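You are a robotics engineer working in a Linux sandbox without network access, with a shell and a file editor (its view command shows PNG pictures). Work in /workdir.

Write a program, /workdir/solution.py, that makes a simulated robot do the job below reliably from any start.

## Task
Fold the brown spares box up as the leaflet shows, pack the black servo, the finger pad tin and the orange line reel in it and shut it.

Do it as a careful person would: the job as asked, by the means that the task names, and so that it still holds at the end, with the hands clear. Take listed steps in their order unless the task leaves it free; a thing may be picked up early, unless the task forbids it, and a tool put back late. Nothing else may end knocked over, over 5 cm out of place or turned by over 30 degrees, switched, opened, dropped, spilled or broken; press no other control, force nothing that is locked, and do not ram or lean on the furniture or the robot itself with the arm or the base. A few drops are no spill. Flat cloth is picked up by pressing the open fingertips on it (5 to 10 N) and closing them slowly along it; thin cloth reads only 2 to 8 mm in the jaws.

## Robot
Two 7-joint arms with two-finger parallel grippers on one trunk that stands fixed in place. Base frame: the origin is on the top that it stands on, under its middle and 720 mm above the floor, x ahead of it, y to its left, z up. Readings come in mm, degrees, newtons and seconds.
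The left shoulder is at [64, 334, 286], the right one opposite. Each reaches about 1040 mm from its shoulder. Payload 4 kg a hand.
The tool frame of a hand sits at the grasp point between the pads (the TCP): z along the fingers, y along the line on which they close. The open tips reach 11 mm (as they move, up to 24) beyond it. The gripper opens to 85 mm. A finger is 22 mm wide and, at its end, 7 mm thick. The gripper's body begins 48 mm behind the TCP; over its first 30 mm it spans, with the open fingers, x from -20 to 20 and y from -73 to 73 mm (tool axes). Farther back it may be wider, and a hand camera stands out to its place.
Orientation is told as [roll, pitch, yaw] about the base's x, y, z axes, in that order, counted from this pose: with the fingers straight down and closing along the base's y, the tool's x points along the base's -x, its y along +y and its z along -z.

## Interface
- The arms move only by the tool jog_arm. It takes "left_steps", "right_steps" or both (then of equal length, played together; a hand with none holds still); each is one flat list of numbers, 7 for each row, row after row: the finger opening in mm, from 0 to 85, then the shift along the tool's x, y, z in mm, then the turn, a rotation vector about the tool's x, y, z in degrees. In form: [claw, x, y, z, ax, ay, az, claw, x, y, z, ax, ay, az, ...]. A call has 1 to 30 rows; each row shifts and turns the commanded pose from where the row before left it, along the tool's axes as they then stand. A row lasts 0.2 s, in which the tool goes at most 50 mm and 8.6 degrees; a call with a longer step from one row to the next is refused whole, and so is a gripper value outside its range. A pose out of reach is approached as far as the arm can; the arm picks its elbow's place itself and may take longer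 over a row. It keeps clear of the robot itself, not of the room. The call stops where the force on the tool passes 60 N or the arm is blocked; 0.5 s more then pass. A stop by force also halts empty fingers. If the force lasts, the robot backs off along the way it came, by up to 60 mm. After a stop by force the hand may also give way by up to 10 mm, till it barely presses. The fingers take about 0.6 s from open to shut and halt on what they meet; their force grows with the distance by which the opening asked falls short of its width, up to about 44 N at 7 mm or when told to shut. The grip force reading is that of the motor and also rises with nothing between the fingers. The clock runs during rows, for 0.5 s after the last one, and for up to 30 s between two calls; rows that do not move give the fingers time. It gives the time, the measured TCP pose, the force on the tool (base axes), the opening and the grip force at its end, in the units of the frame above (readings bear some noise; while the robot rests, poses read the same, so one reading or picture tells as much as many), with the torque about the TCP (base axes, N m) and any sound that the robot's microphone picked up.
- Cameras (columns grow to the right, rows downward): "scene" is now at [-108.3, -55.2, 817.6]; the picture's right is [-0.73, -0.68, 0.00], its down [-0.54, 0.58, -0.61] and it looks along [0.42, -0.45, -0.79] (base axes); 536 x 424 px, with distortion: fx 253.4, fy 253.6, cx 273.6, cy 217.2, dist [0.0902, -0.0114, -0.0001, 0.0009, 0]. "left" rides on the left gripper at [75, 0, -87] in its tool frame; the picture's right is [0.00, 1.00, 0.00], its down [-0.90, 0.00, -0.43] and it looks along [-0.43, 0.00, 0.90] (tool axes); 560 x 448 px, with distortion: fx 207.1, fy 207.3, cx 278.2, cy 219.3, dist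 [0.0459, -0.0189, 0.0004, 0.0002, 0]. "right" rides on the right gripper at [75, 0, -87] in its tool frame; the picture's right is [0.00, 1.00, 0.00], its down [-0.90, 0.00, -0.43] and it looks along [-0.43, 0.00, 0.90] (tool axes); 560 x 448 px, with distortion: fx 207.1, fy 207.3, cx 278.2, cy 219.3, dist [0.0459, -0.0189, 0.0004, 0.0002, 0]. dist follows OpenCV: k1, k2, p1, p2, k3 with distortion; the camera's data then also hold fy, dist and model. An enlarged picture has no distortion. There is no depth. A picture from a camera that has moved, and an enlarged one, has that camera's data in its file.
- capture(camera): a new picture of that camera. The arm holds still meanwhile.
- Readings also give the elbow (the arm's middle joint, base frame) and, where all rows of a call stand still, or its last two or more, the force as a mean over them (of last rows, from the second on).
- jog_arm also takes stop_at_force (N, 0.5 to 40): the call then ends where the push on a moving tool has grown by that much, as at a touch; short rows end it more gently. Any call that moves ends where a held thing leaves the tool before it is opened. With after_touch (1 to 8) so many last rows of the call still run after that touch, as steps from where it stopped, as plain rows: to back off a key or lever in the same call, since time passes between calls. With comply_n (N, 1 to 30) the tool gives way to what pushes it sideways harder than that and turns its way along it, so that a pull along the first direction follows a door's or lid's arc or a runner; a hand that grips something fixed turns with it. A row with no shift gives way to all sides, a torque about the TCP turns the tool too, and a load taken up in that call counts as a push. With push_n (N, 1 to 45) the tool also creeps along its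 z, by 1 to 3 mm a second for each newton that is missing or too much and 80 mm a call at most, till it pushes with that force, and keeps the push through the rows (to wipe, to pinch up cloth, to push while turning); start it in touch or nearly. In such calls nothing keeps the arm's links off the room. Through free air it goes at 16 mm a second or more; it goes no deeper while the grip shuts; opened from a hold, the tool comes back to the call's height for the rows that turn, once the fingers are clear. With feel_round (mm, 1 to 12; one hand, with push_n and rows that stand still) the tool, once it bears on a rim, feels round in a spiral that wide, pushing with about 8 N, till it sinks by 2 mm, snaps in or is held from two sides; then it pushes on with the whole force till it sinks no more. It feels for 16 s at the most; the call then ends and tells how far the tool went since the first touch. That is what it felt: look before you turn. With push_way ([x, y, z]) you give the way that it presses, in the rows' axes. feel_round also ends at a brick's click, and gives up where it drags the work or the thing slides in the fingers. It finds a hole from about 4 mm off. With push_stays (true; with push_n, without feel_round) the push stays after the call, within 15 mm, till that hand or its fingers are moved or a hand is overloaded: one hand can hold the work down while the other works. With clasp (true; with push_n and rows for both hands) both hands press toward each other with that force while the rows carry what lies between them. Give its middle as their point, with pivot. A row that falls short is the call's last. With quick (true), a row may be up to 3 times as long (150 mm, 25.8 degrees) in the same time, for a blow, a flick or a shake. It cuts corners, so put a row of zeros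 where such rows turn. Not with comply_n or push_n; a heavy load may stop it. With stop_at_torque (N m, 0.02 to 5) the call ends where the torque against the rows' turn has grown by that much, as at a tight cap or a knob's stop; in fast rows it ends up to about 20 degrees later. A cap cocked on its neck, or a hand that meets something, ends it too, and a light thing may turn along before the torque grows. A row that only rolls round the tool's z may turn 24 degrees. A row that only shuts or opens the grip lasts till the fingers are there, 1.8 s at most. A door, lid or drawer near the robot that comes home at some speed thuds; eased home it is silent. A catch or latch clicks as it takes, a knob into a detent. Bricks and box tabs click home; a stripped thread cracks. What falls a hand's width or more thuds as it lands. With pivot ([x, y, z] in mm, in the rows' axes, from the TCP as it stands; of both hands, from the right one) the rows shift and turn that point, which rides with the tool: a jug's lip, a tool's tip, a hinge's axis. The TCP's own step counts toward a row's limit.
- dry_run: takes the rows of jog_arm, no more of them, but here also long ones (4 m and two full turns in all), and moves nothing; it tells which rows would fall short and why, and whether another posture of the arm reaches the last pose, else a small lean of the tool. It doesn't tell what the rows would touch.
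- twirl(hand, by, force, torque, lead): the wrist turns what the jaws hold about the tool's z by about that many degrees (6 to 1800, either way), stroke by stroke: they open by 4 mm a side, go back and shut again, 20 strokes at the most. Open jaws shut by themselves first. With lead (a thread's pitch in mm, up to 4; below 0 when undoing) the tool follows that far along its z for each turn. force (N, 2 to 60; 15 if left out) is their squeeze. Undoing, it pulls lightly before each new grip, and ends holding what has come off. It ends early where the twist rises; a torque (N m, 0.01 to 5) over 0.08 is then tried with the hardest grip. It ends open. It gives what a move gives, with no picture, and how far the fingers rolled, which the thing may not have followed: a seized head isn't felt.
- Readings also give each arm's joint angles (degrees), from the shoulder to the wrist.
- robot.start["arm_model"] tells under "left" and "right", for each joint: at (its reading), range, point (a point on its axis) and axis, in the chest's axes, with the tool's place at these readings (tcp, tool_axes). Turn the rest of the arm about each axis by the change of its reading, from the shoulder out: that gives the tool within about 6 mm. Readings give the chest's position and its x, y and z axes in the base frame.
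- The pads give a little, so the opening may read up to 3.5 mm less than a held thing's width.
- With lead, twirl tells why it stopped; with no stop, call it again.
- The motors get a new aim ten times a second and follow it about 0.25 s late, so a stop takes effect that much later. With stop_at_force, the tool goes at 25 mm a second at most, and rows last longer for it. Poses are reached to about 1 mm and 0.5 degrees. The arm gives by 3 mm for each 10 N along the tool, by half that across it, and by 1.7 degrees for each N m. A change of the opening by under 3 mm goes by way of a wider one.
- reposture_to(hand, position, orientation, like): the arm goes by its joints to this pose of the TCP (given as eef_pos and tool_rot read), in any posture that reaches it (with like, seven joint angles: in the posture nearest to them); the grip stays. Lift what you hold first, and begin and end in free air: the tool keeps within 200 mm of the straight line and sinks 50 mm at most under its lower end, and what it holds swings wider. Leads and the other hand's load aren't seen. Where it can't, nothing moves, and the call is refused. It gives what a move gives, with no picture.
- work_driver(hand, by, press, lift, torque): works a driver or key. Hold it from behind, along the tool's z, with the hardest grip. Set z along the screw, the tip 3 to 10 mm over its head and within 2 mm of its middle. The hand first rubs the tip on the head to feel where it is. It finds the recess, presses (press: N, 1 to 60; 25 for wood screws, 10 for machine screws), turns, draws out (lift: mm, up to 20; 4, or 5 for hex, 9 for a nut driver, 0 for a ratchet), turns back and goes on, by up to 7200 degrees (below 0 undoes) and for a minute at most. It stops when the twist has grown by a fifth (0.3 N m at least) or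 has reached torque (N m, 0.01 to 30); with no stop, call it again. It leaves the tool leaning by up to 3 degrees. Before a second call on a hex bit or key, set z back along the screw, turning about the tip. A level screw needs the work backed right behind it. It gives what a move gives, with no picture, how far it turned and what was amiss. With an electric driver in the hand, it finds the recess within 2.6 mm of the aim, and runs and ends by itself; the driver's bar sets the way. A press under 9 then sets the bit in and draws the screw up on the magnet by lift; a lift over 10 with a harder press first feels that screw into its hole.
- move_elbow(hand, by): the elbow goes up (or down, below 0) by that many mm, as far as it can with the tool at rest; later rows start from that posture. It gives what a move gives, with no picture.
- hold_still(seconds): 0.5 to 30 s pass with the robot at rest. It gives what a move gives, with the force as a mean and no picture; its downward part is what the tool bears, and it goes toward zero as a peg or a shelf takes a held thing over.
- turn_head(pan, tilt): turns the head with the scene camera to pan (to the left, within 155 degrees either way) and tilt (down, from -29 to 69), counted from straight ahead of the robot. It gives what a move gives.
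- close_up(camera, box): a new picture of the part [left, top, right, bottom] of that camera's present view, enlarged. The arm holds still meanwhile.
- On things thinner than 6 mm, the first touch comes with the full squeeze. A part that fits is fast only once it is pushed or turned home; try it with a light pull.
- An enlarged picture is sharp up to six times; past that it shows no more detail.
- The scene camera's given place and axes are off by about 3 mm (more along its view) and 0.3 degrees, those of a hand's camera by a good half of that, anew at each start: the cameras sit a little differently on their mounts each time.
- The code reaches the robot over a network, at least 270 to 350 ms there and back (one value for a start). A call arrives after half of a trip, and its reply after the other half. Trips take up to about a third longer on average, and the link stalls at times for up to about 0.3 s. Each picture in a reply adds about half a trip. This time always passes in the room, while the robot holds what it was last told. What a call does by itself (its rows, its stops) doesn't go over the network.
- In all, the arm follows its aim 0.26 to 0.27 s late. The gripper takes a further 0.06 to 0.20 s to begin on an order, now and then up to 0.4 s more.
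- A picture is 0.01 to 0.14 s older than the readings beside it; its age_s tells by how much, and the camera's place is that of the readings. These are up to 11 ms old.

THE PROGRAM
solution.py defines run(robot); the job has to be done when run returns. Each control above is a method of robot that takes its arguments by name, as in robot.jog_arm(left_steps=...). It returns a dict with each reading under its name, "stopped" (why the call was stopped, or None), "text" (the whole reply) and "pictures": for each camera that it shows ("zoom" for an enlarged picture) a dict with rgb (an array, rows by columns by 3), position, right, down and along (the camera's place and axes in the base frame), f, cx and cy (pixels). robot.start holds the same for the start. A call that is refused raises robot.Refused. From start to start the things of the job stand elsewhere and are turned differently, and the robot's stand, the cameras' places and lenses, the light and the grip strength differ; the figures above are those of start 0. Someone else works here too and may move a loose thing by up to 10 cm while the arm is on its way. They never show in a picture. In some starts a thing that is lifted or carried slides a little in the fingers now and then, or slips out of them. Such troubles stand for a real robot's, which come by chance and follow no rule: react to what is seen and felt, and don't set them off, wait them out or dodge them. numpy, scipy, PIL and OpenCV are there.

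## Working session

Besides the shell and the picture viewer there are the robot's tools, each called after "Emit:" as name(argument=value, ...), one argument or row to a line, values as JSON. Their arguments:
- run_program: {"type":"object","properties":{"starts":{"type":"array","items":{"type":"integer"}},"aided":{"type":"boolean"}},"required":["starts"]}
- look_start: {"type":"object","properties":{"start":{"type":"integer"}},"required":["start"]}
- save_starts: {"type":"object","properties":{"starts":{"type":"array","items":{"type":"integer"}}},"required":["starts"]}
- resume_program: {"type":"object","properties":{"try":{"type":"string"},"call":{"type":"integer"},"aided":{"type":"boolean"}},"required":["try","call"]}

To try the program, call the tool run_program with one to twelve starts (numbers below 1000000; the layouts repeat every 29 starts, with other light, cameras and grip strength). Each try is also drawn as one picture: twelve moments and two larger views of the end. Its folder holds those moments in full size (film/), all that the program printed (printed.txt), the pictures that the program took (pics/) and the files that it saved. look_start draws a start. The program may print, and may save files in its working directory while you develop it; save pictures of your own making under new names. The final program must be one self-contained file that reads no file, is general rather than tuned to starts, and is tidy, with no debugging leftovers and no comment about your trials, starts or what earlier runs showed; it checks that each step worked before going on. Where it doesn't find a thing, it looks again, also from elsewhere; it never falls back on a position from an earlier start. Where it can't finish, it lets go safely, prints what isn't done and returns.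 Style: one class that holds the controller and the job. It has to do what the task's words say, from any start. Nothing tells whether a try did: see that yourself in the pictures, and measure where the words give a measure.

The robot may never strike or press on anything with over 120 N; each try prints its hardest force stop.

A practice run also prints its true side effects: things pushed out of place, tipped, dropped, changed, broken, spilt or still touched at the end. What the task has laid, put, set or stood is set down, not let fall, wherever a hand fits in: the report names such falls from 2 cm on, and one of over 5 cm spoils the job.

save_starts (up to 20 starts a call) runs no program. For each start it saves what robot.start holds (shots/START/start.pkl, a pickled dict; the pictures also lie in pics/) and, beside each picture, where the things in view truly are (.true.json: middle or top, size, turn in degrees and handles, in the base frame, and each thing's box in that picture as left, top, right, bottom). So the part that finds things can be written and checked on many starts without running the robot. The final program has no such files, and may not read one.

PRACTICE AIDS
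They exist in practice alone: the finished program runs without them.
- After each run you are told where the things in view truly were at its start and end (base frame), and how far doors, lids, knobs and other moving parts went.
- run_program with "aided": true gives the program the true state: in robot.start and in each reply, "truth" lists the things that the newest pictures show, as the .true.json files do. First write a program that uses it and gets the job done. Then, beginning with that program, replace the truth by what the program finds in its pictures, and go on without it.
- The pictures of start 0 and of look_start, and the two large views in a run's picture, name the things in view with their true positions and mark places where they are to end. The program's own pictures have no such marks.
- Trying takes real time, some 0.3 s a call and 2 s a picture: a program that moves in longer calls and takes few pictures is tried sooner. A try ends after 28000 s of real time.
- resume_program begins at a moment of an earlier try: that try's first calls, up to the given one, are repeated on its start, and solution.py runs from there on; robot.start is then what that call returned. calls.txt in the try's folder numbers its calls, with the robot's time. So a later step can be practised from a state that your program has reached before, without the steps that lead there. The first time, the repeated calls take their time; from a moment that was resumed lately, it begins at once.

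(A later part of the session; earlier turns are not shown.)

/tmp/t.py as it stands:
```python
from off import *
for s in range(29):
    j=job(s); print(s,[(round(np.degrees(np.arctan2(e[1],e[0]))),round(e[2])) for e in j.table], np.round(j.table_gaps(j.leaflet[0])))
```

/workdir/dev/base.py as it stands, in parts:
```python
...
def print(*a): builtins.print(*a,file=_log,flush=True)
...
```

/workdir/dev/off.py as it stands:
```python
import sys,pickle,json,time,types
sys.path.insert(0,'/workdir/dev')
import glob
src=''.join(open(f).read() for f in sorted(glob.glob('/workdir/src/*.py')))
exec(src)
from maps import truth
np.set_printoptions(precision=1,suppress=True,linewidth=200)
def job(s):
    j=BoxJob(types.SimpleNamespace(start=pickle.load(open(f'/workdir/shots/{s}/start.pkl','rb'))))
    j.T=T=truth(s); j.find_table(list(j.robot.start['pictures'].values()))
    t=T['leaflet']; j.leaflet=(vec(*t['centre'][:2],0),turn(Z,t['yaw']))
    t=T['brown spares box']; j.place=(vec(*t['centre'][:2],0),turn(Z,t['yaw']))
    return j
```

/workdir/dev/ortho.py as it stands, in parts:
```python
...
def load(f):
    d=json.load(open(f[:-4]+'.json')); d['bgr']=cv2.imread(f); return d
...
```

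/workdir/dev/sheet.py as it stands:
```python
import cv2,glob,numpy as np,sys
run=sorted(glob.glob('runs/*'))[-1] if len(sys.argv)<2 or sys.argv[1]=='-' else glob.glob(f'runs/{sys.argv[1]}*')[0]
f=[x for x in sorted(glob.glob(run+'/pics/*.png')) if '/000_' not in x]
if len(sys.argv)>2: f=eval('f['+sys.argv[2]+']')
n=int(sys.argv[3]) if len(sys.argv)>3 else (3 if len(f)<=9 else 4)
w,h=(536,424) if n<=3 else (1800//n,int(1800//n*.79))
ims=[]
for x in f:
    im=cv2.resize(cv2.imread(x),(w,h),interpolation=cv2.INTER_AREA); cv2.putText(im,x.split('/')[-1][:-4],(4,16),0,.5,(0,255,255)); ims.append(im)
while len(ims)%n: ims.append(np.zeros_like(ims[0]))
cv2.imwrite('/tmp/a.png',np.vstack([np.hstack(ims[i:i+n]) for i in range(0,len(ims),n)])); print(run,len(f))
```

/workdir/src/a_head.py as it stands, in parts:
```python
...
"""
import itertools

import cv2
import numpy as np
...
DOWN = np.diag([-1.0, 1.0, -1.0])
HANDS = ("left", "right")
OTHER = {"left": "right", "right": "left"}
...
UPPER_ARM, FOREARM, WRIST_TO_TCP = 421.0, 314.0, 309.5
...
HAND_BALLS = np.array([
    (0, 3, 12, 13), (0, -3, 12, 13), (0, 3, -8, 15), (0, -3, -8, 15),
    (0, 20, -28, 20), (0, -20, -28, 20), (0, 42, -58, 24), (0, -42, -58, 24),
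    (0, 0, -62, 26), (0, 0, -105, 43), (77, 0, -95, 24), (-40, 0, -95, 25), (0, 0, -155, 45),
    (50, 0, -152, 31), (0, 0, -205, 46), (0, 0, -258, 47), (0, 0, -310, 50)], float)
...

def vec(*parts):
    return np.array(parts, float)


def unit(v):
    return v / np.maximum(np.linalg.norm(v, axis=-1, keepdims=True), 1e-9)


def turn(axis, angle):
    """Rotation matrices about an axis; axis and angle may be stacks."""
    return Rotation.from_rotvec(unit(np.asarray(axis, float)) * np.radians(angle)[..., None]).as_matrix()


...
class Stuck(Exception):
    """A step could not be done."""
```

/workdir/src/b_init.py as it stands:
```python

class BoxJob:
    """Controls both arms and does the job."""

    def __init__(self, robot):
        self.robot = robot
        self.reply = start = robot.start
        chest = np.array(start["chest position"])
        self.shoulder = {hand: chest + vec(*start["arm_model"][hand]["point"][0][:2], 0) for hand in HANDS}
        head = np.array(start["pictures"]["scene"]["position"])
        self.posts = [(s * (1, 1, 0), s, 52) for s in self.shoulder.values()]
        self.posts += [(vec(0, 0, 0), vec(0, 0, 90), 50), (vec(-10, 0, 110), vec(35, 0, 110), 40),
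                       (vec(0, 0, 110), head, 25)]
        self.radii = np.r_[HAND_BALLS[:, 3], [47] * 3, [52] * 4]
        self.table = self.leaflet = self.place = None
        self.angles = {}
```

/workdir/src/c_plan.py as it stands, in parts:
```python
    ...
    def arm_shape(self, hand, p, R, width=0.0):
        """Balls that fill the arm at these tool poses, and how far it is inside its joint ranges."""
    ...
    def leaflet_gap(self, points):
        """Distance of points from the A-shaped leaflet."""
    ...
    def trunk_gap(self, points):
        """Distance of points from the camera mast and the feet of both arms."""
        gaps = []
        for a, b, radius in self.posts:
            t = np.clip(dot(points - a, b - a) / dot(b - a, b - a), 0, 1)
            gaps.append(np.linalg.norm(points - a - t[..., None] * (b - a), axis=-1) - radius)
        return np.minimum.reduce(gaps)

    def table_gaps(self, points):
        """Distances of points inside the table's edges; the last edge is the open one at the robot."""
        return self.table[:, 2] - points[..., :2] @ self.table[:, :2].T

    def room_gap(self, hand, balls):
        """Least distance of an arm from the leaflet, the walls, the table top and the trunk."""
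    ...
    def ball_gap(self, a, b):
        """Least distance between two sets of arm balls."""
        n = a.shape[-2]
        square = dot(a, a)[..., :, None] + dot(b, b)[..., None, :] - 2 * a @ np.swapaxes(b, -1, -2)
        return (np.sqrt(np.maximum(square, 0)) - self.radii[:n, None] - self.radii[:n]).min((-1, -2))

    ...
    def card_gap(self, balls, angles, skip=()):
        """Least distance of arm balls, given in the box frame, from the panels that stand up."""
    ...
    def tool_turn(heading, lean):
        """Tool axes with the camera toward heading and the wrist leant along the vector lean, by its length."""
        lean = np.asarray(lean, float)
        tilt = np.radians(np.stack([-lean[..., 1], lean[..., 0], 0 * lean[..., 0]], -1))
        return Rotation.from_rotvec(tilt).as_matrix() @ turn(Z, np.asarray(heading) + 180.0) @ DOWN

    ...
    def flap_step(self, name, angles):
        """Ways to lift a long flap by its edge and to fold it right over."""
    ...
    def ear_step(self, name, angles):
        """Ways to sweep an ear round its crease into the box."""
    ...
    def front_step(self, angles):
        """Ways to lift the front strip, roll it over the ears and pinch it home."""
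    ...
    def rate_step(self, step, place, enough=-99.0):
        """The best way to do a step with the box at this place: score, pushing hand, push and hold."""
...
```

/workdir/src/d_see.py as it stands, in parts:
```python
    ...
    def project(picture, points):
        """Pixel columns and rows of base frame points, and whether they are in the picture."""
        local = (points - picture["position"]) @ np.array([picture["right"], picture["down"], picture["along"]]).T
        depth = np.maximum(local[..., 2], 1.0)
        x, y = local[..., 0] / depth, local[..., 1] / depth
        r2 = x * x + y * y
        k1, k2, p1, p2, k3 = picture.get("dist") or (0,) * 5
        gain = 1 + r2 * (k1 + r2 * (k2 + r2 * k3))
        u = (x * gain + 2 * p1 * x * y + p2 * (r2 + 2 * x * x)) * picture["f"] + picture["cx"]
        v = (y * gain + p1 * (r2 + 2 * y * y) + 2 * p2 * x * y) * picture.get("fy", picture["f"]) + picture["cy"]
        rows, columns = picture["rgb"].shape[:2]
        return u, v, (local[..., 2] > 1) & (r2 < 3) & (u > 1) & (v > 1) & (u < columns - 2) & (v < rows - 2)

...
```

```bash
cd /workdir; ls shots/17 shots/17/pics; python - <<'E'
import json,glob
for f in glob.glob('shots/17/pics/*scene*.true.json'):
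    d=json.load(open(f))
    for t in (d if isinstance(d,list) else d.get('things',d)): print(t)
E
```

```text
shots/17:
pics
start.pkl

shots/17/pics:
000_left.json
000_left.png
000_left.true.json
000_right.json
000_right.png
000_right.true.json
000_scene.json
000_scene.png
000_scene.true.json
{'name': 'brown spares box', 'centre': [259.0, 289.0, 2.0], 'size': [183.0, 193.0, 3.0], 'yaw': 17.0, 'tilt': 0, 'foot_top_z': [0.0, 3.0], 'box': [238, 183, 287, 224]}
{'name': 'black servo', 'centre': [91.0, -174.0, 10.0], 'size': [54.0, 41.0, 20.0], 'yaw': -64.0, 'tilt': 0, 'foot_top_z': [0.0, 20.0], 'box': [338, 281, 354, 294]}
{'name': 'brown spares box inside', 'top': [258.0, 291.0, 3.0], 'size': [156.0, 156.0], 'yaw': 17.0}
{'name': 'finger pad tin', 'centre': [96.0, 142.0, 10.0], 'size': [49.0, 49.0, 19.0], 'yaw': 12.0, 'tilt': 0, 'foot_top_z': [0.0, 19.0], 'box': [268, 240, 279, 253]}
{'name': 'orange line reel', 'centre': [238.0, -94.0, 10.0], 'size': [50.0, 50.0, 19.0], 'yaw': 108.0, 'tilt': 0, 'foot_top_z': [0.0, 19.0], 'box': [333, 238, 346, 251]}
{'name': 'leaflet', 'centre': [530.0, 357.0, 133.0], 'size': [420.0, 193.0, 265.0], 'yaw': -88.0, 'tilt': 0, 'foot_top_z': [0.0, 265.0], 'box': [233, 85, 335, 187]}
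{'name': 'brown spares box right lid wing', 'centre': [288.0, 551.0, 2.0], 'handles': [[298.0, 565.0, 2.0]], 'moves': 'turns', 'axis': [0.3, -0.95, 0.0], 'pivot': [271.0, 542.0, 2.0], 'now': 0.0, 'shut_open': [90.0, 0.0], 'box': [207, 170, 237, 182]}
{'name': 'brown spares box inner wall', 'centre': [311.0, 121.0, 2.0], 'handles': [[316.0, 105.0, 2.0]], 'moves': 'turns', 'axis': [-0.95, -0.3, 0.0], 'pivot': [304.0, 144.0, 2.0], 'now': 0.0, 'shut_open': [90.0, 0.0], 'box': [292, 193, 307, 228]}
{'name': 'brown spares box right back ear', 'centre': [333.0, 439.0, 2.0], 'handles': [[323.0, 458.0, 2.0]], 'moves': 'turns', 'axis': [0.95, 0.3, 0.0], 'pivot': [342.0, 413.0, 2.0], 'now': 0.0, 'shut_open': [90.0, 0.0], 'box': [238, 174, 251, 183]}
{'name': 'brown spares box wall top', 'centre': [303.0, 147.0, 2.0], 'moves': 'turns', 'axis': [-0.95, -0.3, 0.0], 'pivot': [302.0, 150.0, 2.0], 'now': -0.0, 'shut_open': [90.0, 0.0], 'box': [290, 192, 298, 226]}
{'name': 'brown spares box front wall', 'centre': [295.0, 173.0, 2.0], 'moves': 'turns', 'axis': [-0.95, -0.3, 0.0], 'pivot': [288.0, 197.0, 2.0], 'now': -0.0, 'shut_open': [90.0, 0.0], 'box': [280, 190, 296, 226]}
{'name': 'brown spares box right front ear', 'centre': [406.0, 207.0, 2.0], 'handles': [[409.0, 184.0, 2.0]], 'moves': 'turns', 'axis': [-0.95, -0.3, 0.0], 'pivot': [398.0, 235.0, 2.0], 'now': -0.0, 'shut_open': [90.0, 0.0], 'box': [286, 182, 299, 191]}
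{'name': 'brown spares box left front ear', 'centre': [185.0, 138.0, 2.0], 'handles': [[201.0, 119.0, 2.0]], 'moves': 'turns', 'axis': [-0.95, -0.3, 0.0], 'pivot': [175.0, 165.0, 2.0], 'now': -0.0, 'shut_open': [90.0, 0.0], 'box': [277, 225, 292, 235]}
{'name': 'brown spares box right side', 'centre': [370.0, 324.0, 2.0], 'moves': 'turns', 'axis': [0.3, -0.95, 0.0], 'pivot': [346.0, 317.0, 2.0], 'now': 0.0, 'shut_open': [90.0, 0.0], 'box': [248, 175, 287, 190]}
{'name': 'brown spares box lid', 'centre': [188.0, 516.0, 2.0], 'moves': 'turns', 'axis': [0.95, 0.3, 0.0], 'pivot': [215.0, 428.0, 2.0], 'now': 0.0, 'shut_open': [90.0, 0.0], 'box': [188, 176, 238, 207]}
{'name': 'brown spares box back wall', 'centre': [223.0, 405.0, 2.0], 'moves': 'turns', 'axis': [0.95, 0.3, 0.0], 'pivot': [230.0, 381.0, 2.0], 'now': -0.0, 'shut_open': [90.0, 0.0], 'box': [232, 181, 248, 216]}
```

```bash
cd /workdir; sed -i 's/k1, k2, p1, p2, k3 = picture.get("dist") or (0,) \* 5/k1, k2, p1, p2, k3 = picture.get("dist", (0,) * 5)/' src/d_see.py; PYTHONPATH=dev:$PYTHONPATH python /tmp/t.py; python - <<'E'
import pickle
d=pickle.load(open('shots/17/start.pkl','rb'))
print({k:(v if k!='rgb' else v.shape) for k,v in d['pictures']['left'].items()})
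print(d['text'])
E
ls runs/004*/pics | head -30
```

```text
0 [(-46, 1108), (44, 454), (-136, 258), (134, 115)] [661. 152. 560. 562.]
1 [(90, 796), (0, 649), (-89, 607), (-180, 48)] [648. 125. 756. 572.]
2 [(90, 812), (0, 652), (-90, 500), (180, 52)] [536. 137. 776. 567.]
3 [(90, 910), (0, 652), (-90, 500), (180, 52)] [684. 162. 726. 542.]
4 [(-46, 1093), (44, 448), (-136, 256), (134, 187)] [780. 165. 539. 500.]
5 [(90, 899), (0, 652), (-90, 500), (180, 52)] [677. 154. 722. 550.]
6 [(-44, 996), (46, 450), (136, 274), (-135, 270)] [795. 191. 475. 529.]
7 [(-44, 1101), (46, 451), (-135, 243), (136, 167)] [772. 147. 547. 496.]
8 [(90, 751), (0, 651), (-89, 552), (-180, 51)] [602. 132. 700. 570.]
9 [(90, 892), (0, 652), (-90, 500), (180, 52)] [703. 146. 689. 558.]
10 [(-44, 1106), (46, 447), (-134, 250), (136, 117)] [720. 157. 540. 503.]
11 [(-44, 998), (46, 443), (136, 308), (-135, 273)] [745. 134. 561. 581.]
12 [(-45, 994), (45, 451), (-135, 242), (135, 191)] [713. 120. 573. 472.]
13 [(90, 908), (0, 652), (-90, 492), (180, 52)] [718. 143. 682. 561.]
14 [(-45, 1107), (45, 451), (-135, 247), (135, 157)] [799. 160. 538. 464.]
15 [(-46, 998), (44, 454), (134, 393), (-136, 236)] [719. 132. 672. 558.]
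16 [(90, 796), (0, 652), (-90, 604), (180, 52)] [699. 142. 701. 562.]
17 [(90, 1004), (0, 652), (-90, 396), (180, 44)] [647. 122. 753. 574.]
18 [(-44, 1116), (46, 450), (-135, 276), (136, 159)] [722. 155. 572. 552.]
19 [(-45, 1096), (45, 454), (-135, 242), (135, 61)] [606. 189. 507. 551.]
20 [(90, 804), (0, 652), (-90, 596), (180, 44)] [699. 127. 701. 569.]
21 [(90, 948), (0, 652), (-90, 452), (180, 44)] [685. 184. 715. 512.]
22 [(-46, 1104), (44, 463), (134, 297), (-136, 236)] [605. 156. 797. 543.]
23 [(90, 796), (0, 652), (-90, 601), (180, 52)] [710. 131. 687. 573.]
24 [(-45, 1005), (45, 451), (-135, 247), (135, 191)] [780. 173. 525. 416.]
25 [(-90, 852), (0, 612), (90, 516), (180, 84)] [642. 190. 726. 506.]
26 [(-45, 1011), (45, 457), (-135, 247), (135, 177)] [628. 174. 529. 560.]
27 [(-45, 1096), (45, 457), (-135, 242), (135, 120)] [762. 168. 530. 454.]
28 [(-45, 994), (45, 451), (135, 349), (-135, 247)] [681. 182. 662. 516.]
{'position': array([376.6, 567.5, 394.4]), 'right': array([-7.0e-04,  1.0e+00,  1.1e-03]), 'down': array([9.026e-01, 1.000e-04, 4.306e-01]), 'along': array([ 0.4306,  0.0013, -0.9026]), 'f': 207.1, 'cx': 278.2, 'cy': 219.3, 'fy': 207.3, 'dist': array([ 0.0459, -0.0189,  0.0004,  0.0002,  0.    ]), 'model': 'radial', 'age_s': 0.112, 'rgb': (448, 560, 3)}
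time: 0.0
left_eef_pos: [451.8, 566.8, 307.6]
left_tool_rot: [0.0, 0.0, 0.0]
left_wrist_force: [-0.3, -0.3, -0.5]
left_wrist_torque: [0.0, 0.02, 0.03]
left_gripper_width: 85.5
left_grip_force: 0.1
left_joint angles: [-9.9, 22.2, 32.1, 81.4, -11.8, 79.8, -137.8]
left_elbow: [220.7, 361.5, 675.0]
right_eef_pos: [376.1, 18.0, 328.5]
right_tool_rot: [0.0, 0.0, 0.0]
right_wrist_force: [0.1, 0.5, 0.2]
right_wrist_torque: [-0.01, 0.01, 0.03]
right_gripper_width: 85.3
right_grip_force: 0.1
right_joint angles: [49.7, 22.0, 3.3, 75.0, -1.3, 83.1, 133.5]
right_elbow: [166.4, -212.1, 676.5]
chest position: [-0.0, -0.1, 285.7]
chest axes: [[1.0, 0.0, 0.0], [0.0, 1.0, 0.0], [0.0, 0.0, 1.0]]
head pan, tilt: [28.9, 65.1]
000_left.json
000_left.png
000_right.json
000_right.png
000_scene.json
000_scene.png
011_right.json
011_right.png
012_zoom.json
012_zoom.png
013_zoom.json
013_zoom.png
014_zoom.json
014_zoom.png
015_zoom.json
015_zoom.png
017_right.json
017_right.png
019_zoom.json
019_zoom.png
020_zoom.json
020_zoom.png
021_zoom.json
021_zoom.png
022_zoom.json
022_zoom.png
026_left.json
026_left.png
027_zoom.json
027_zoom.png
```

```bash
cd /workdir; python dev/sheet.py 003; cp /tmp/a.png /tmp/b.png; ls runs/003*/pics
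```

```text
runs/003_start5 9
000_left.json
000_left.png
000_right.json
000_right.png
000_scene.json
000_scene.png
002_zoom.json
002_zoom.png
003_zoom.json
003_zoom.png
004_zoom.json
004_zoom.png
005_zoom.json
005_zoom.png
006_zoom.json
006_zoom.png
007_zoom.json
007_zoom.png
008_zoom.json
008_zoom.png
010_zoom.json
010_zoom.png
011_zoom.json
011_zoom.png
```

View /tmp/b.png

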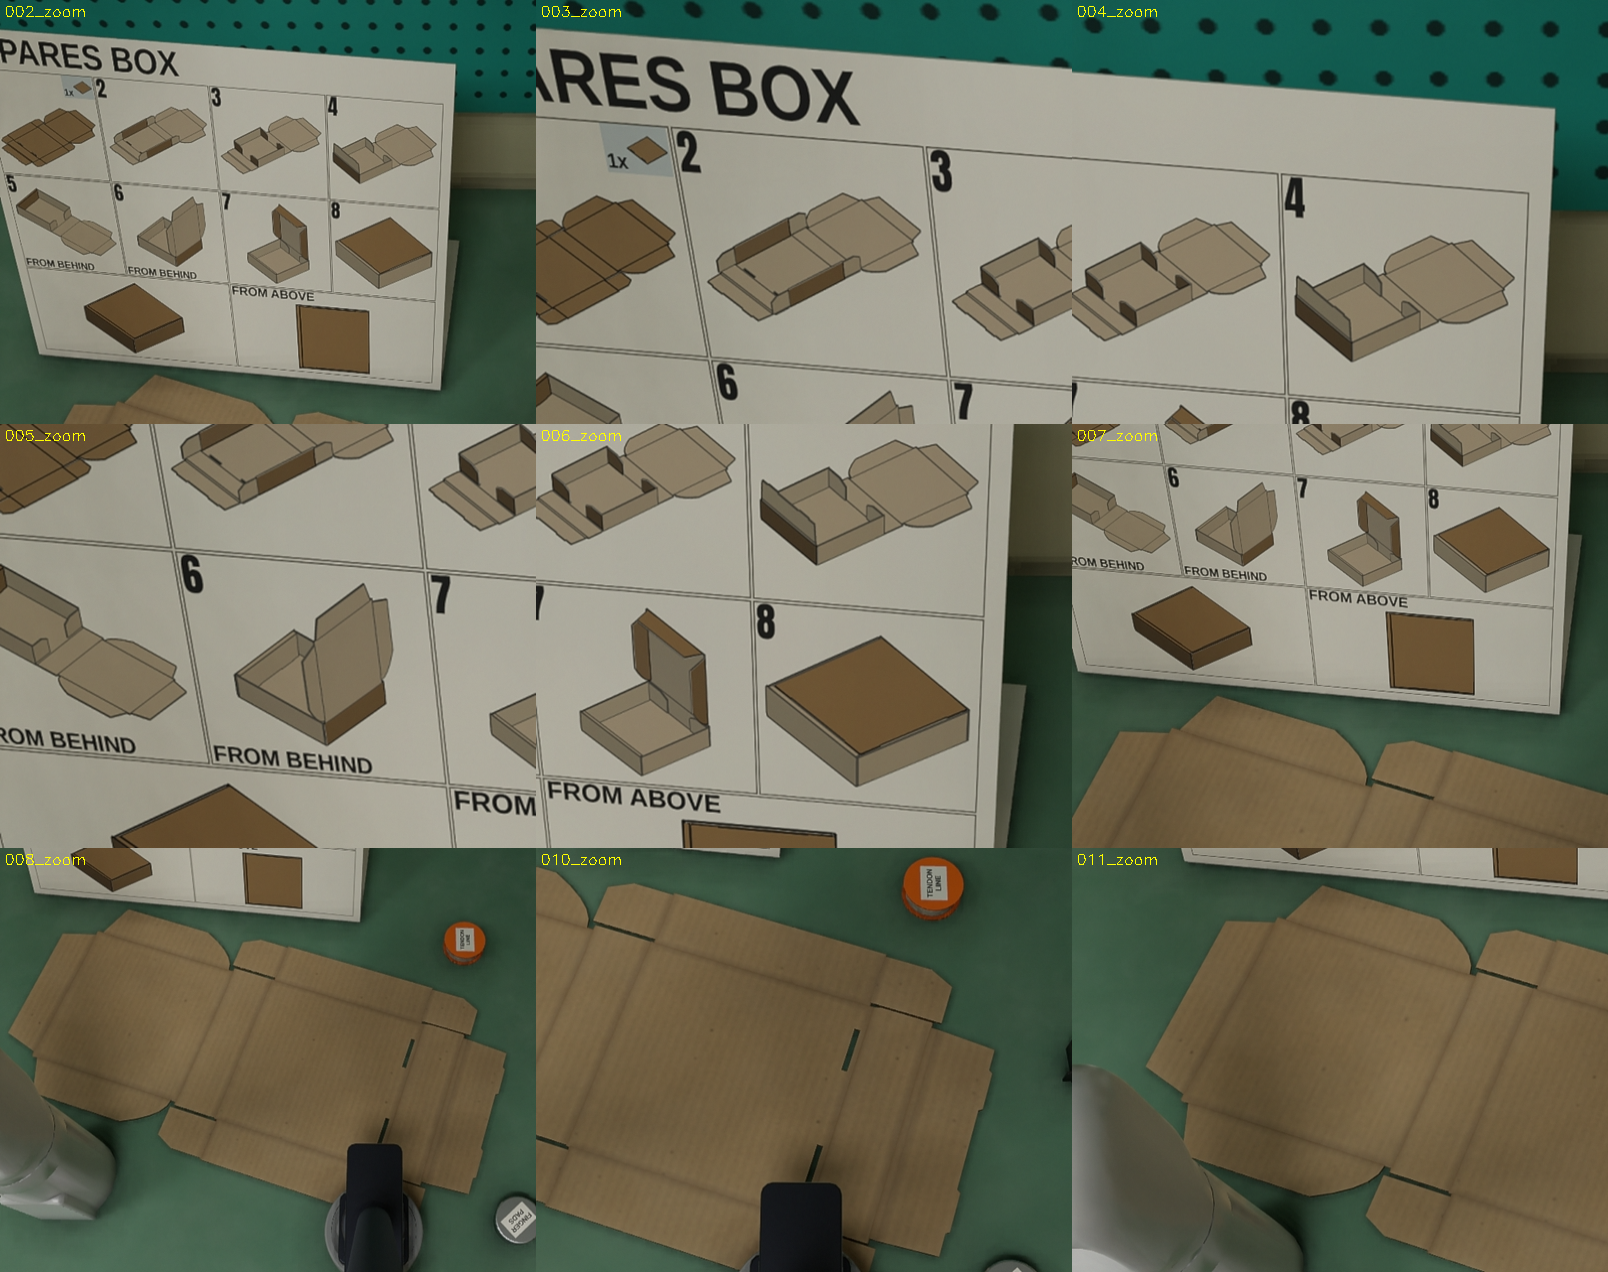

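```bash
cd /workdir; cat > /tmp/t.py <<'E'
import sys; sys.path.insert(0,'dev')
from off import *
j=job(17)
t=time.time()
A={}; steps={}
for n in ('right side','left side'):
    steps[n]=j.flap_step(n,A); A[n]=90
for n in ('right front ear','left front ear','right back ear','left back ear'):
    steps[n]=j.ear_step(n,A); A[n]=75
steps['front']=j.front_step(A); A.update({'front wall':90,'wall top':90,'inner wall':90})
for n in ('right lid wing','left lid wing','lid flap'):
    steps[n]=j.flap_step(n,A); A[n]=90
print(time.time()-t)
for n,s in steps.items(): print(n,s['gap'].shape,(s['gap']>5).mean().round(3),s['gap'].max())
pickle.dump(steps,open('/tmp/steps.pkl','wb'))
for x,y,a in ((290,-60,0),(290,-120,0),(330,-120,15),(290,60,180),(400,-100,90),(300,-100,45)):
    t=time.time()
    r=[j.rate_step(s,(vec(x,y,0),turn(Z,a))) for s in steps.values()]
    print(x,y,a,[(round(k[0]),k[1] and k[1][0]) for k in r],round(time.time()-t,2))
E
python /tmp/t.py
```

```text
4.882535696029663
right side (50, 260) 0.051 84.00094987048882
left side (50, 260) 0.022 54.41593585733901
right front ear (72, 260) 0.256 122.19721351953217
left front ear (72, 260) 0.302 121.9694829395064
right back ear (72, 260) 0.175 94.34200749774615
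left back ear (72, 260) 0.213 117.36215832335787
front (30, 260) 0.286 71.93832290077177
right lid wing (50, 260) 0.138 78.33820312831253
left lid wing (50, 260) 0.058 62.62735976764763
lid flap (50, 260) 0.137 75.57249525323915
290 -60 0 [(29, 'l'), (9, 'l'), (32, 'r'), (20, 'r'), (32, 'r'), (30, 'l'), (26, 'r'), (-19, 'l'), (17, 'r'), (27, 'l')] 0.4
290 -120 0 [(29, 'l'), (20, 'l'), (32, 'r'), (-18, 'r'), (32, 'l'), (31, 'l'), (-9, 'r'), (17, 'l'), (13, 'r'), (27, 'l')] 0.44
330 -120 15 [(27, 'l'), (21, 'l'), (34, 'r'), (16, 'r'), (32, 'l'), (32, 'l'), (5, 'r'), (4, 'l'), (0, 'l'), (16, 'l')] 0.41
290 60 180 [(28, 'r'), (18, 'r'), (22, 'l'), (9, 'l'), (31, 'r'), (33, 'r'), (26, 'l'), (28, 'l'), (18, 'r'), (-7, 'r')] 0.42
400 -100 90 [(26, 'l'), (17, 'r'), (34, 'r'), (35, 'r'), (33, 'l'), (30, 'r'), (-33, 'l'), (11, 'l'), (14, 'l'), (10, 'l')] 0.39
300 -100 45 [(29, 'r'), (2, 'l'), (34, 'r'), (33, 'r'), (32, 'l'), (32, 'l'), (29, 'r'), (-2, 'l'), (-40, 'r'), (-1, 'r')] 0.4
```

```bash
cd /workdir; cat > /tmp/scan.py <<'E'
import sys; sys.path.insert(0,'dev')
from off import *
steps=pickle.load(open('/tmp/steps.pkl','rb'))
pts=[]
for n,(_,_,_,o) in PANELS.items():
    o=np.array(o,float)
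    for a,b in zip(o,np.roll(o,1,0)):
        for t in np.linspace(0,1,int(np.linalg.norm(b-a)/30)+2)[:-1]: pts.append((*(a+t*(b-a)),0))
pts=np.array(pts)
G=[['left side','right side','front','right front ear','left front ear','right back ear','left back ear'],['left lid wing','right lid wing','lid flap']]
for s in eval(sys.argv[1]):
    j=job(s); t=time.time(); res=[]
    for x in range(100,560,40):
        for y in range(-520,400,40):
            for a in range(-180,180,15):
                o,B=vec(x,y,0),turn(Z,a); P=o+pts@B.T
                if j.leaflet_gap(P).min()<15 or j.table_gaps(P).min()<15 or j.trunk_gap(P).min()<10: continue
                res.append([x,y,a])
    out=[]
    for x,y,a in res:
        sc=[]
        for g in G:
            m=99
            for n in list(g):
                m=min(m,j.rate_step(steps[n],(vec(x,y,0),turn(Z,a)),0)[0])
                if m<0: g.remove(n); g.insert(0,n); break
            sc.append(m)
        out.append((x,y,a,*sc))
    out=np.array(out); np.save(f'/tmp/scan{s}.npy',out)
    a0=np.degrees(np.arctan2(j.place[1][1,0],j.place[1][0,0]))
    print(s,'start',j.place[0][:2],round(a0),len(out),round(time.time()-t),'n>5',(out[:,3]>5).sum(),(out[:,4]>5).sum(),(out[:,3:].min(1)>5).sum(),'best',out[np.argmax(out[:,3])],out[np.argmax(out[:,4])],out[np.argmax(out[:,3:].min(1))],flush=True)
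E
export OMP_NUM_THREADS=1 OPENBLAS_NUM_THREADS=1; (python /tmp/scan.py "[17,0,4,6,7,10,11,12,14,15,25,1,2,3]" > /tmp/scanA.txt 2>&1 &); (python /tmp/scan.py "[16,18,19,22,24,26,27,28,5,8,9,13,20,21,23]" > /tmp/scanB.txt 2>&1 &); sleep 120; cat /tmp/scanA.txt /tmp/scanB.txt
```

```text
17 start [259. 289.] 17 108 20 n>5 29 48 8 best [340.  -80.   30.   21.4  -3.7] [ 260.    40.  -135.     1.    23.6] [420.  -80.   45.   15.5  17.9]
0 start [ 274. -395.] 76 108 7 n>5 4 8 0 best [ 340.  -360.  -150.     7.1  -99. ] [ 460.  -480.    45.    -2.8   13.2] [ 460.  -480.    45.    -2.8   13.2]
4 start [ 312. -425.] 18 155 8 n>5 8 14 0 best [ 380.  -360.  -150.    14.4  -99. ] [ 540.  -400.    75.   -99.    20.9] [ 500.  -400.    75.     5.8   -2.3]
6 start [ 262. -264.] 71 157 11 n>5 12 18 2 best [ 340.  -360.  -150.    17.4  -99. ] [ 500.  -520.    45.   -99.    22.3] [ 500.  -360.    75.     8.7   13.7]
7 start [ 319. -390.] 40 120 7 n>5 2 10 0 best [ 420.  -400.  -105.     6.9  -99. ] [ 540.  -440.    60.    -1.9   19.4] [ 420.  -400.    45.    -1.1   -1.7]
10 start [ 298. -388.] 56 86 5 n>5 0 4 0 best [ 420.  -400.  -120.     2.1  -99. ] [ 540.  -480.    60.   -99.    12.1] [ 420.  -480.    30.    -2.6   -4.3]
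11 start [ 191. -216.] 29 190 18 n>5 34 38 6 best [ 380.  -360.  -150.    17.6  -99. ] [ 540.  -480.    60.   -99.    22.3] [ 460.  -400.    60.     9.3   16.1]
12 start [ 212. -213.] 75 161 17 n>5 26 36 2 best [ 420.  -360.  -150.    15.7  -99. ] [ 540.  -520.    30.   -99.    21.4] [ 460.  -400.    60.    14.8   12.2]
14 start [ 296. -409.] 15 107 5 n>5 0 6 0 best [ 340.  -360.  -150.     2.3  -99. ] [ 540.  -480.    60.   -99.    12.1] [ 460.  -480.    45.    -2.5    4. ]
15 start [ 242. -196.] 78 135 12 n>5 23 29 0 best [ 380.  -360.  -150.    17.6  -99. ] [ 540.  -480.    60.   -99.    22.3] [ 460.  -400.    60.     4.6   16.8]
25 start [  54. -174.] -1 7 2 n>5 0 0 0 best [260.  160.  -45.    4.5 -30.6] [220.  160.  -60.  -99.   -1.1] [260.  160.  -45.    4.5 -30.6]
16 start [200. 107.] -9 47 7 n>5 1 14 0 best [ 380.  -320.    45.     5.9    1.3] [ 340.  -320.    30.   -57.9   18.1] [ 380.  -320.    45.     5.9    1.3]
18 start [ 292. -342.] 22 131 7 n>5 2 7 0 best [ 340. -360. -150.    6.  -99.] [ 500.  -440.    60.   -39.    16.6] [ 220.  -200.  -150.    -0.8    1.2]
19 start [ 306. -405.] 77 22 3 n>5 0 0 0 best [ 220.  -200.  -150.    -0.9  -99. ] [ 300.  -320.    30.   -99.     4.9] [ 220.  -200.  -150.    -0.9  -99. ]
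22 start [ 302. -366.] 64 82 7 n>5 7 12 0 best [ 340.  -360.    30.    12.9   -1.9] [ 500.  -520.    45.   -99.    20.9] [ 300.  -320.    30.     8.     4.9]
24 start [ 233. -232.] 59 138 8 n>5 6 17 0 best [ 380.  -360.  -135.    11.6  -99. ] [ 540.  -360.    75.   -11.3   20.9] [ 460.  -400.    60.     4.6    9.5]
26 start [ 306. -320.] 54 59 4 n>5 0 6 0 best [ 340.  -360.  -150.     4.9  -99. ] [ 540.  -480.    60.   -99.    12.1] [ 460.  -480.    45.    -2.8    5.8]
27 start [ 275. -396.] 76 101 6 n>5 1 11 0 best [ 420. -400. -105.    7.  -99.] [ 540.  -440.    60.   -11.3   12.6] [ 460.  -480.    45.    -2.6   10.1]
28 start [ 271. -289.] 51 47 3 n>5 0 5 0 best [ 420.  -400.  -105.     2.1  -99. ] [ 500. -480.   60.  -99.   20.] [ 460.  -440.   -60.   -37.7  -22.2]
5 start [186.  62.] -17 43 6 n>5 1 10 0 best [ 260.  -160.  -105.    11.3  -99. ] [ 420. -240.   45.  -22.   17.] [ 220.    0. -165.   -3.   13.]
8 start [261. 147.] 4 66 9 n>5 2 20 0 best [260.  -40.    0.    9.4 -99. ] [ 220.    40.  -165.    -0.2   22.4] [ 380.  -240.    45.     1.2   13.7]
9 start [156. 147.] 4 35 5 n>5 1 10 0 best [ 260.  -160.  -105.    11.4   -0.8] [ 220.    40.  -165.    -0.2   22.4] [ 220.    40.  -165.    -0.2   22.4]
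13 start [192. 140.] -19 38 5 n>5 1 9 0 best [ 260.  -160.  -105.    11.4   -4.2] [ 220.    40.  -165.    -0.2   22.4] [ 220.     0.  -165.    -0.1   13. ]
20 start [208. 111.] 14 65 9 n>5 2 21 0 best [ 420.  -320.    45.    11.6    2.3] [ 340.  -320.    30.   -57.9   18.2] [ 420.  -320.    45.    11.6    2.3]
21 start [180. 138.] 10 43 8 n>5 6 13 3 best [ 380.  -160.    45.    11.8   10.2] [ 220.    80.  -165.   -57.2   22.4] [ 380.  -160.    45.    11.8   10.2]
23 start [196. 104.] -18 38 6 n>5 0 12 0 best [ 380.  -320.    45.     4.5    1.3] [ 340.  -320.    30.   -57.9   18. ] [ 380.  -320.    45.     4.5    1.3]
```

```bash
cd /workdir
cat > src/e_move.py <<'E'

    # ------------------------------------------------------------------ moving

    def call(self, name, **arguments):
        self.reply = getattr(self.robot, name)(**arguments)
        return self.reply

    def pose(self, hand):
        turned = Rotation.from_euler("xyz", self.reply[hand + "_tool_rot"], degrees=True).as_matrix()
        return vec(*self.reply[hand + "_eef_pos"]), turned @ DOWN

    def force(self, hand):
        return vec(*self.reply[hand + "_wrist_force"])

    def settle(self, *hands):
        """Takes the measured poses of hands that are in free air as their aims."""
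        for hand in hands:
            self.aim[hand] = Aim(*self.pose(hand), self.aim[hand].width)

    def shifted(self, hand, shift, step=45):
        aim = self.aim[hand]
        return aim._replace(p=aim.p + shift, step=step)

    def rows(self, hand, way):
        """The rows that lead a hand through these aims, each with the aim that it reaches."""
        p, R = self.aim[hand][:2]
        rows = []
        for aim in way:
            twist = Rotation.from_matrix(R.T @ aim.R).as_rotvec()
            n = int(np.ceil(max(1, np.linalg.norm(aim.p - p) / aim.step, np.degrees(np.linalg.norm(twist)) / 8.4)))
            shift, part = (aim.p - p) / n, Rotation.from_rotvec(twist / n).as_matrix()
            for _ in range(n):
                row = [aim.width, *(shift @ R), *np.degrees(twist / n)]
                p, R = p + shift, R @ part
                rows.append((row, Aim(p, R, aim.width)))
        return rows

    def move(self, ways, **options):
        """Leads the hands through their lists of aims, together; tells whether they got through."""
        rows = {hand: self.rows(hand, way) for hand, way in ways.items()}
        count = max(map(len, rows.values()))
        for part in rows.values():
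            last = part[-1][1]
            part += [([last.width] + [0] * 6, last)] * (count - len(part))
        for first in range(0, count, 30):
            parts = {hand: part[first:first + 30] for hand, part in rows.items()}
            self.call("jog_arm", **options,
                      **{hand + "_steps": [float(x) for row, _ in part for x in row] for hand, part in parts.items()})
            self.aim.update({hand: part[-1][1] for hand, part in parts.items()})
            if self.reply["stopped"] or any(self.lag(hand) > 8 + np.linalg.norm(self.force(hand)) for hand in rows):
                self.settle(*rows)
                return False
        return True

    def must_move(self, ways):
        if not self.move(ways):
            raise Stuck(f"a move ended early ({self.reply['stopped'] or 'out of reach'})")

    def lag(self, hand):
        return np.linalg.norm(self.pose(hand)[0] - self.aim[hand].p)

    def polar(self, hand, aim):
        """A pose as bearing, distance and height of the wrist from the shoulder, heading and lean."""
        span = aim.p - WRIST_TO_TCP * aim.R[:, 2] - self.shoulder[hand]
        bearing = np.degrees(np.arctan2(span[1], span[0]))
        local = turn(Z, -bearing) @ aim.R
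        lean = -unit(local[:2, 2]) * np.degrees(np.arccos(np.clip(-local[2, 2], -1, 1)))
        rolled = self.tool_turn(0.0, lean).T @ local
        return vec(bearing, np.hypot(*span[:2]), span[2], -np.degrees(np.arctan2(rolled[1, 0], rolled[0, 0])), *lean)

    def from_polar(self, hand, q):
        flat = q.reshape(-1, 6)
        about = turn(Z, flat[:, 0])
        R = about @ self.tool_turn(flat[:, 3], flat[:, 4:])
        p = self.shoulder[hand] + about[..., 0] * flat[:, 1:2] + flat[:, 2:3] * Z + WRIST_TO_TCP * R[..., 2]
        return p.reshape(*q.shape[:-1], 3), R.reshape(*q.shape[:-1], 3, 3)

    def air_gap(self, hand, p, R, width, *others):
        """Least clearance of an arm in free air, from everything, with the other arm at these aims."""
        balls, ease = self.arm_shape(hand, p, R, width)
        gap = np.minimum.reduce([ease + 10, self.room_gap(hand, balls), balls[..., :4, 2].min(-1) - 40])
        if self.angles:
            gap = np.minimum(gap, self.card_gap((balls[..., :14, :] - self.place[0]) @ self.place[1], self.angles))
        for other in others:
            gap = np.minimum(gap, self.ball_gap(balls, self.arm_shape(OTHER[hand], *other[:3])[0]) - 8)
        return gap

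    def route(self, hand, start, goal, other):
        """Aims that lead a hand through free air to its goal, or None."""
        a, b = self.polar(hand, start), self.polar(hand, goal)
        width = max(start.width, goal.width)
        ends = [self.air_gap(hand, *aim[:2], width, other) for aim in (start, goal)]
        if ends[1] < -12:
            return None
        t = np.linspace(0, 1, 25)
        need = np.minimum.reduce([ends[0] - 3 + 120 * t, ends[1] - 3 + 120 * (1 - t), 0 * t + 22])
        bumps = np.stack([np.interp(t, (0, .25, .75, 1), weights) for weights in ((0, 1, 0, 0), (0, 0, 1, 0))], 1)
        line, rng = a + t[:, None] * (b - a), np.random.default_rng(2)
        bend, best = np.zeros((1, 2, 6)), None
        for spread in (1, .6, .3, 0):
            q = line + bumps @ bend
            lack = np.maximum(need - self.air_gap(hand, *self.from_polar(hand, q), width, other), 0).max(1)
            cost = lack + (np.abs(np.diff(q, axis=1)) / (6, 45, 45, 8, 8, 8)).max(2).sum(1) / 3
            k = np.argmin(cost)
            best = (lack[k], q[k], bend[k])
            if lack[k] < 1:
                break
            noise = rng.normal(size=(120, 1, 6)) + .6 * rng.normal(size=(120, 2, 6))
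            noise[0] = 0
            bend = bend[k] + spread * noise * (14, 60, 60, 25, 10, 10) * rng.uniform(.3, 1, (120, 1, 1))
        if best[0] > 14:
            return None
        q = best[1]
        effort = np.r_[0, np.cumsum(1e-6 + self.efforts(*self.from_polar(hand, q)))]
        marks = np.linspace(0, effort[-1], int(effort[-1]) + 2)[1:]
        p, R = self.from_polar(hand, np.stack([np.interp(marks, effort, column) for column in q.T], 1))
        return [Aim(*pose, goal.width, 49) for pose in zip(p, R)]

    @staticmethod
    def efforts(p, R):
        """How many rows the stretches between these poses take."""
        angles = np.degrees(Rotation.from_matrix(np.swapaxes(R[:-1], 1, 2) @ R[1:]).magnitude())
        return np.maximum(np.linalg.norm(np.diff(p, axis=0), axis=1) / 44, angles / 7.8)

    def asides(self, hand, *others):
        """Poses out of the way for a hand, best first, with the other arm at these aims."""
        q = np.array(list(itertools.product(np.arange(-120, 121, 12), (320, 400, 480), (170, 260, 350),
                                            (-70, 0, 70), [0], [0])), float)
        p, R = self.from_polar(hand, q)
        gap = self.air_gap(hand, p, R, self.aim[hand].width, *others)
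        far = (np.abs(q - self.polar(hand, self.aim[hand])) / (6, 45, 45, 8, 8, 8)).max(1)
        apart = np.min([np.linalg.norm((p - other.p)[:, :2], axis=1) for other in others], 0)
        order = np.argsort(far - np.minimum(gap, 40) - np.minimum(apart, 350) / 12)
        return [Aim(p[k], R[k], self.aim[hand].width) for k in order[:40:8]]

    def bring(self, goals):
        """Brings one hand or both through free air to these aims; a hand that is in the way goes aside."""
        self.settle(*HANDS)
        plans = [[(hand, goals[hand]) for hand in order] for order in itertools.permutations(goals)]
        for hand in goals:
            other = OTHER[hand]
            plans = itertools.chain(plans, self.yielding_plans(hand, other, goals))
        for plan in plans:
            aims, legs = dict(self.aim), []
            for hand, goal in plan:
                way = self.route(hand, aims[hand], goal, aims[OTHER[hand]])
                if way is None:
                    break
                aims[hand] = goal
                legs.append({hand: way})
            else:
                for leg in legs:
                    self.must_move(leg)
                    self.raise_elbows()
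                self.settle(*HANDS)
                return
        raise Stuck("no free way for the arms")

    def yielding_plans(self, hand, other, goals):
        for aside in self.asides(other, self.aim[hand], goals[hand]):
            yield [(other, aside), (hand, goals[hand])] + ([(other, goals[other])] if other in goals else [])

    def raise_elbows(self):
        """Puts an elbow that has drifted sideways back on top, where the clearances count on it."""
        for hand in HANDS:
            off = self.arm_shape(hand, *self.pose(hand))[0][len(HAND_BALLS) + 3] - self.reply[hand + "_elbow"]
            if np.linalg.norm(off) > 45:
                self.call("move_elbow", hand=hand, by=float(off[2] + 5))
                self.settle(hand)
E
python - <<'E'
import re
s=open('/workdir/src/a_head.py').read()
s=s.replace("import itertools\n","import itertools\nfrom collections import namedtuple\n")
s=s.replace("def vec(*parts):",'''# Where a hand is told to be, how wide, and the longest shift in a row on the way there.
Aim = namedtuple("Aim", "p R width step", defaults=(0.0, 45.0))


def vec(*parts):''')
open('/workdir/src/a_head.py','w').write(s)
s=open('/workdir/src/b_init.py').read()
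s+='''        self.aim = {hand: Aim(*self.pose(hand), min(start[hand + "_gripper_width"], 85.0)) for hand in HANDS}
'''
open('/workdir/src/b_init.py','w').write(s)
E
tail -5 src/b_init.py; python - <<'E'
import pickle
d=pickle.load(open('/workdir/shots/17/start.pkl','rb')); print(d.keys())
E
cat runs/019*/calls.txt | head -20
```

```text
        self.radii = np.r_[HAND_BALLS[:, 3], [47] * 3, [52] * 4]
        self.table = self.leaflet = self.place = None
        self.angles = {}

        self.aim = {hand: Aim(*self.pose(hand), min(start[hand + "_gripper_width"], 85.0)) for hand in HANDS}
dict_keys(['stopped', 'text', 'time', 'left_eef_pos', 'left_tool_rot', 'left_wrist_force', 'left_wrist_torque', 'left_gripper_width', 'left_grip_force', 'left_joint angles', 'left_elbow', 'right_eef_pos', 'right_tool_rot', 'right_wrist_force', 'right_wrist_torque', 'right_gripper_width', 'right_grip_force', 'right_joint angles', 'right_elbow', 'chest position', 'chest axes', 'head pan, tilt', 'pictures', 'arm_model'])
1 1.5 s jog_arm
2 4.7 s jog_arm
3 6.2 s jog_arm
4 8.2 s jog_arm
5 8.5 s capture
6 10.3 s jog_arm
7 12.1 s jog_arm
8 13.6 s jog_arm
9 15.8 s jog_arm
10 20.9 s reposture_to
11 22.1 s jog_arm
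12 22.5 s capture
13 25.9 s jog_arm
14 26.2 s capture
15 31.3 s reposture_to
16 36.7 s jog_arm
17 38.4 s jog_arm
18 39.4 s jog_arm
19 39.7 s dry_run
20 42.9 s jog_arm
```

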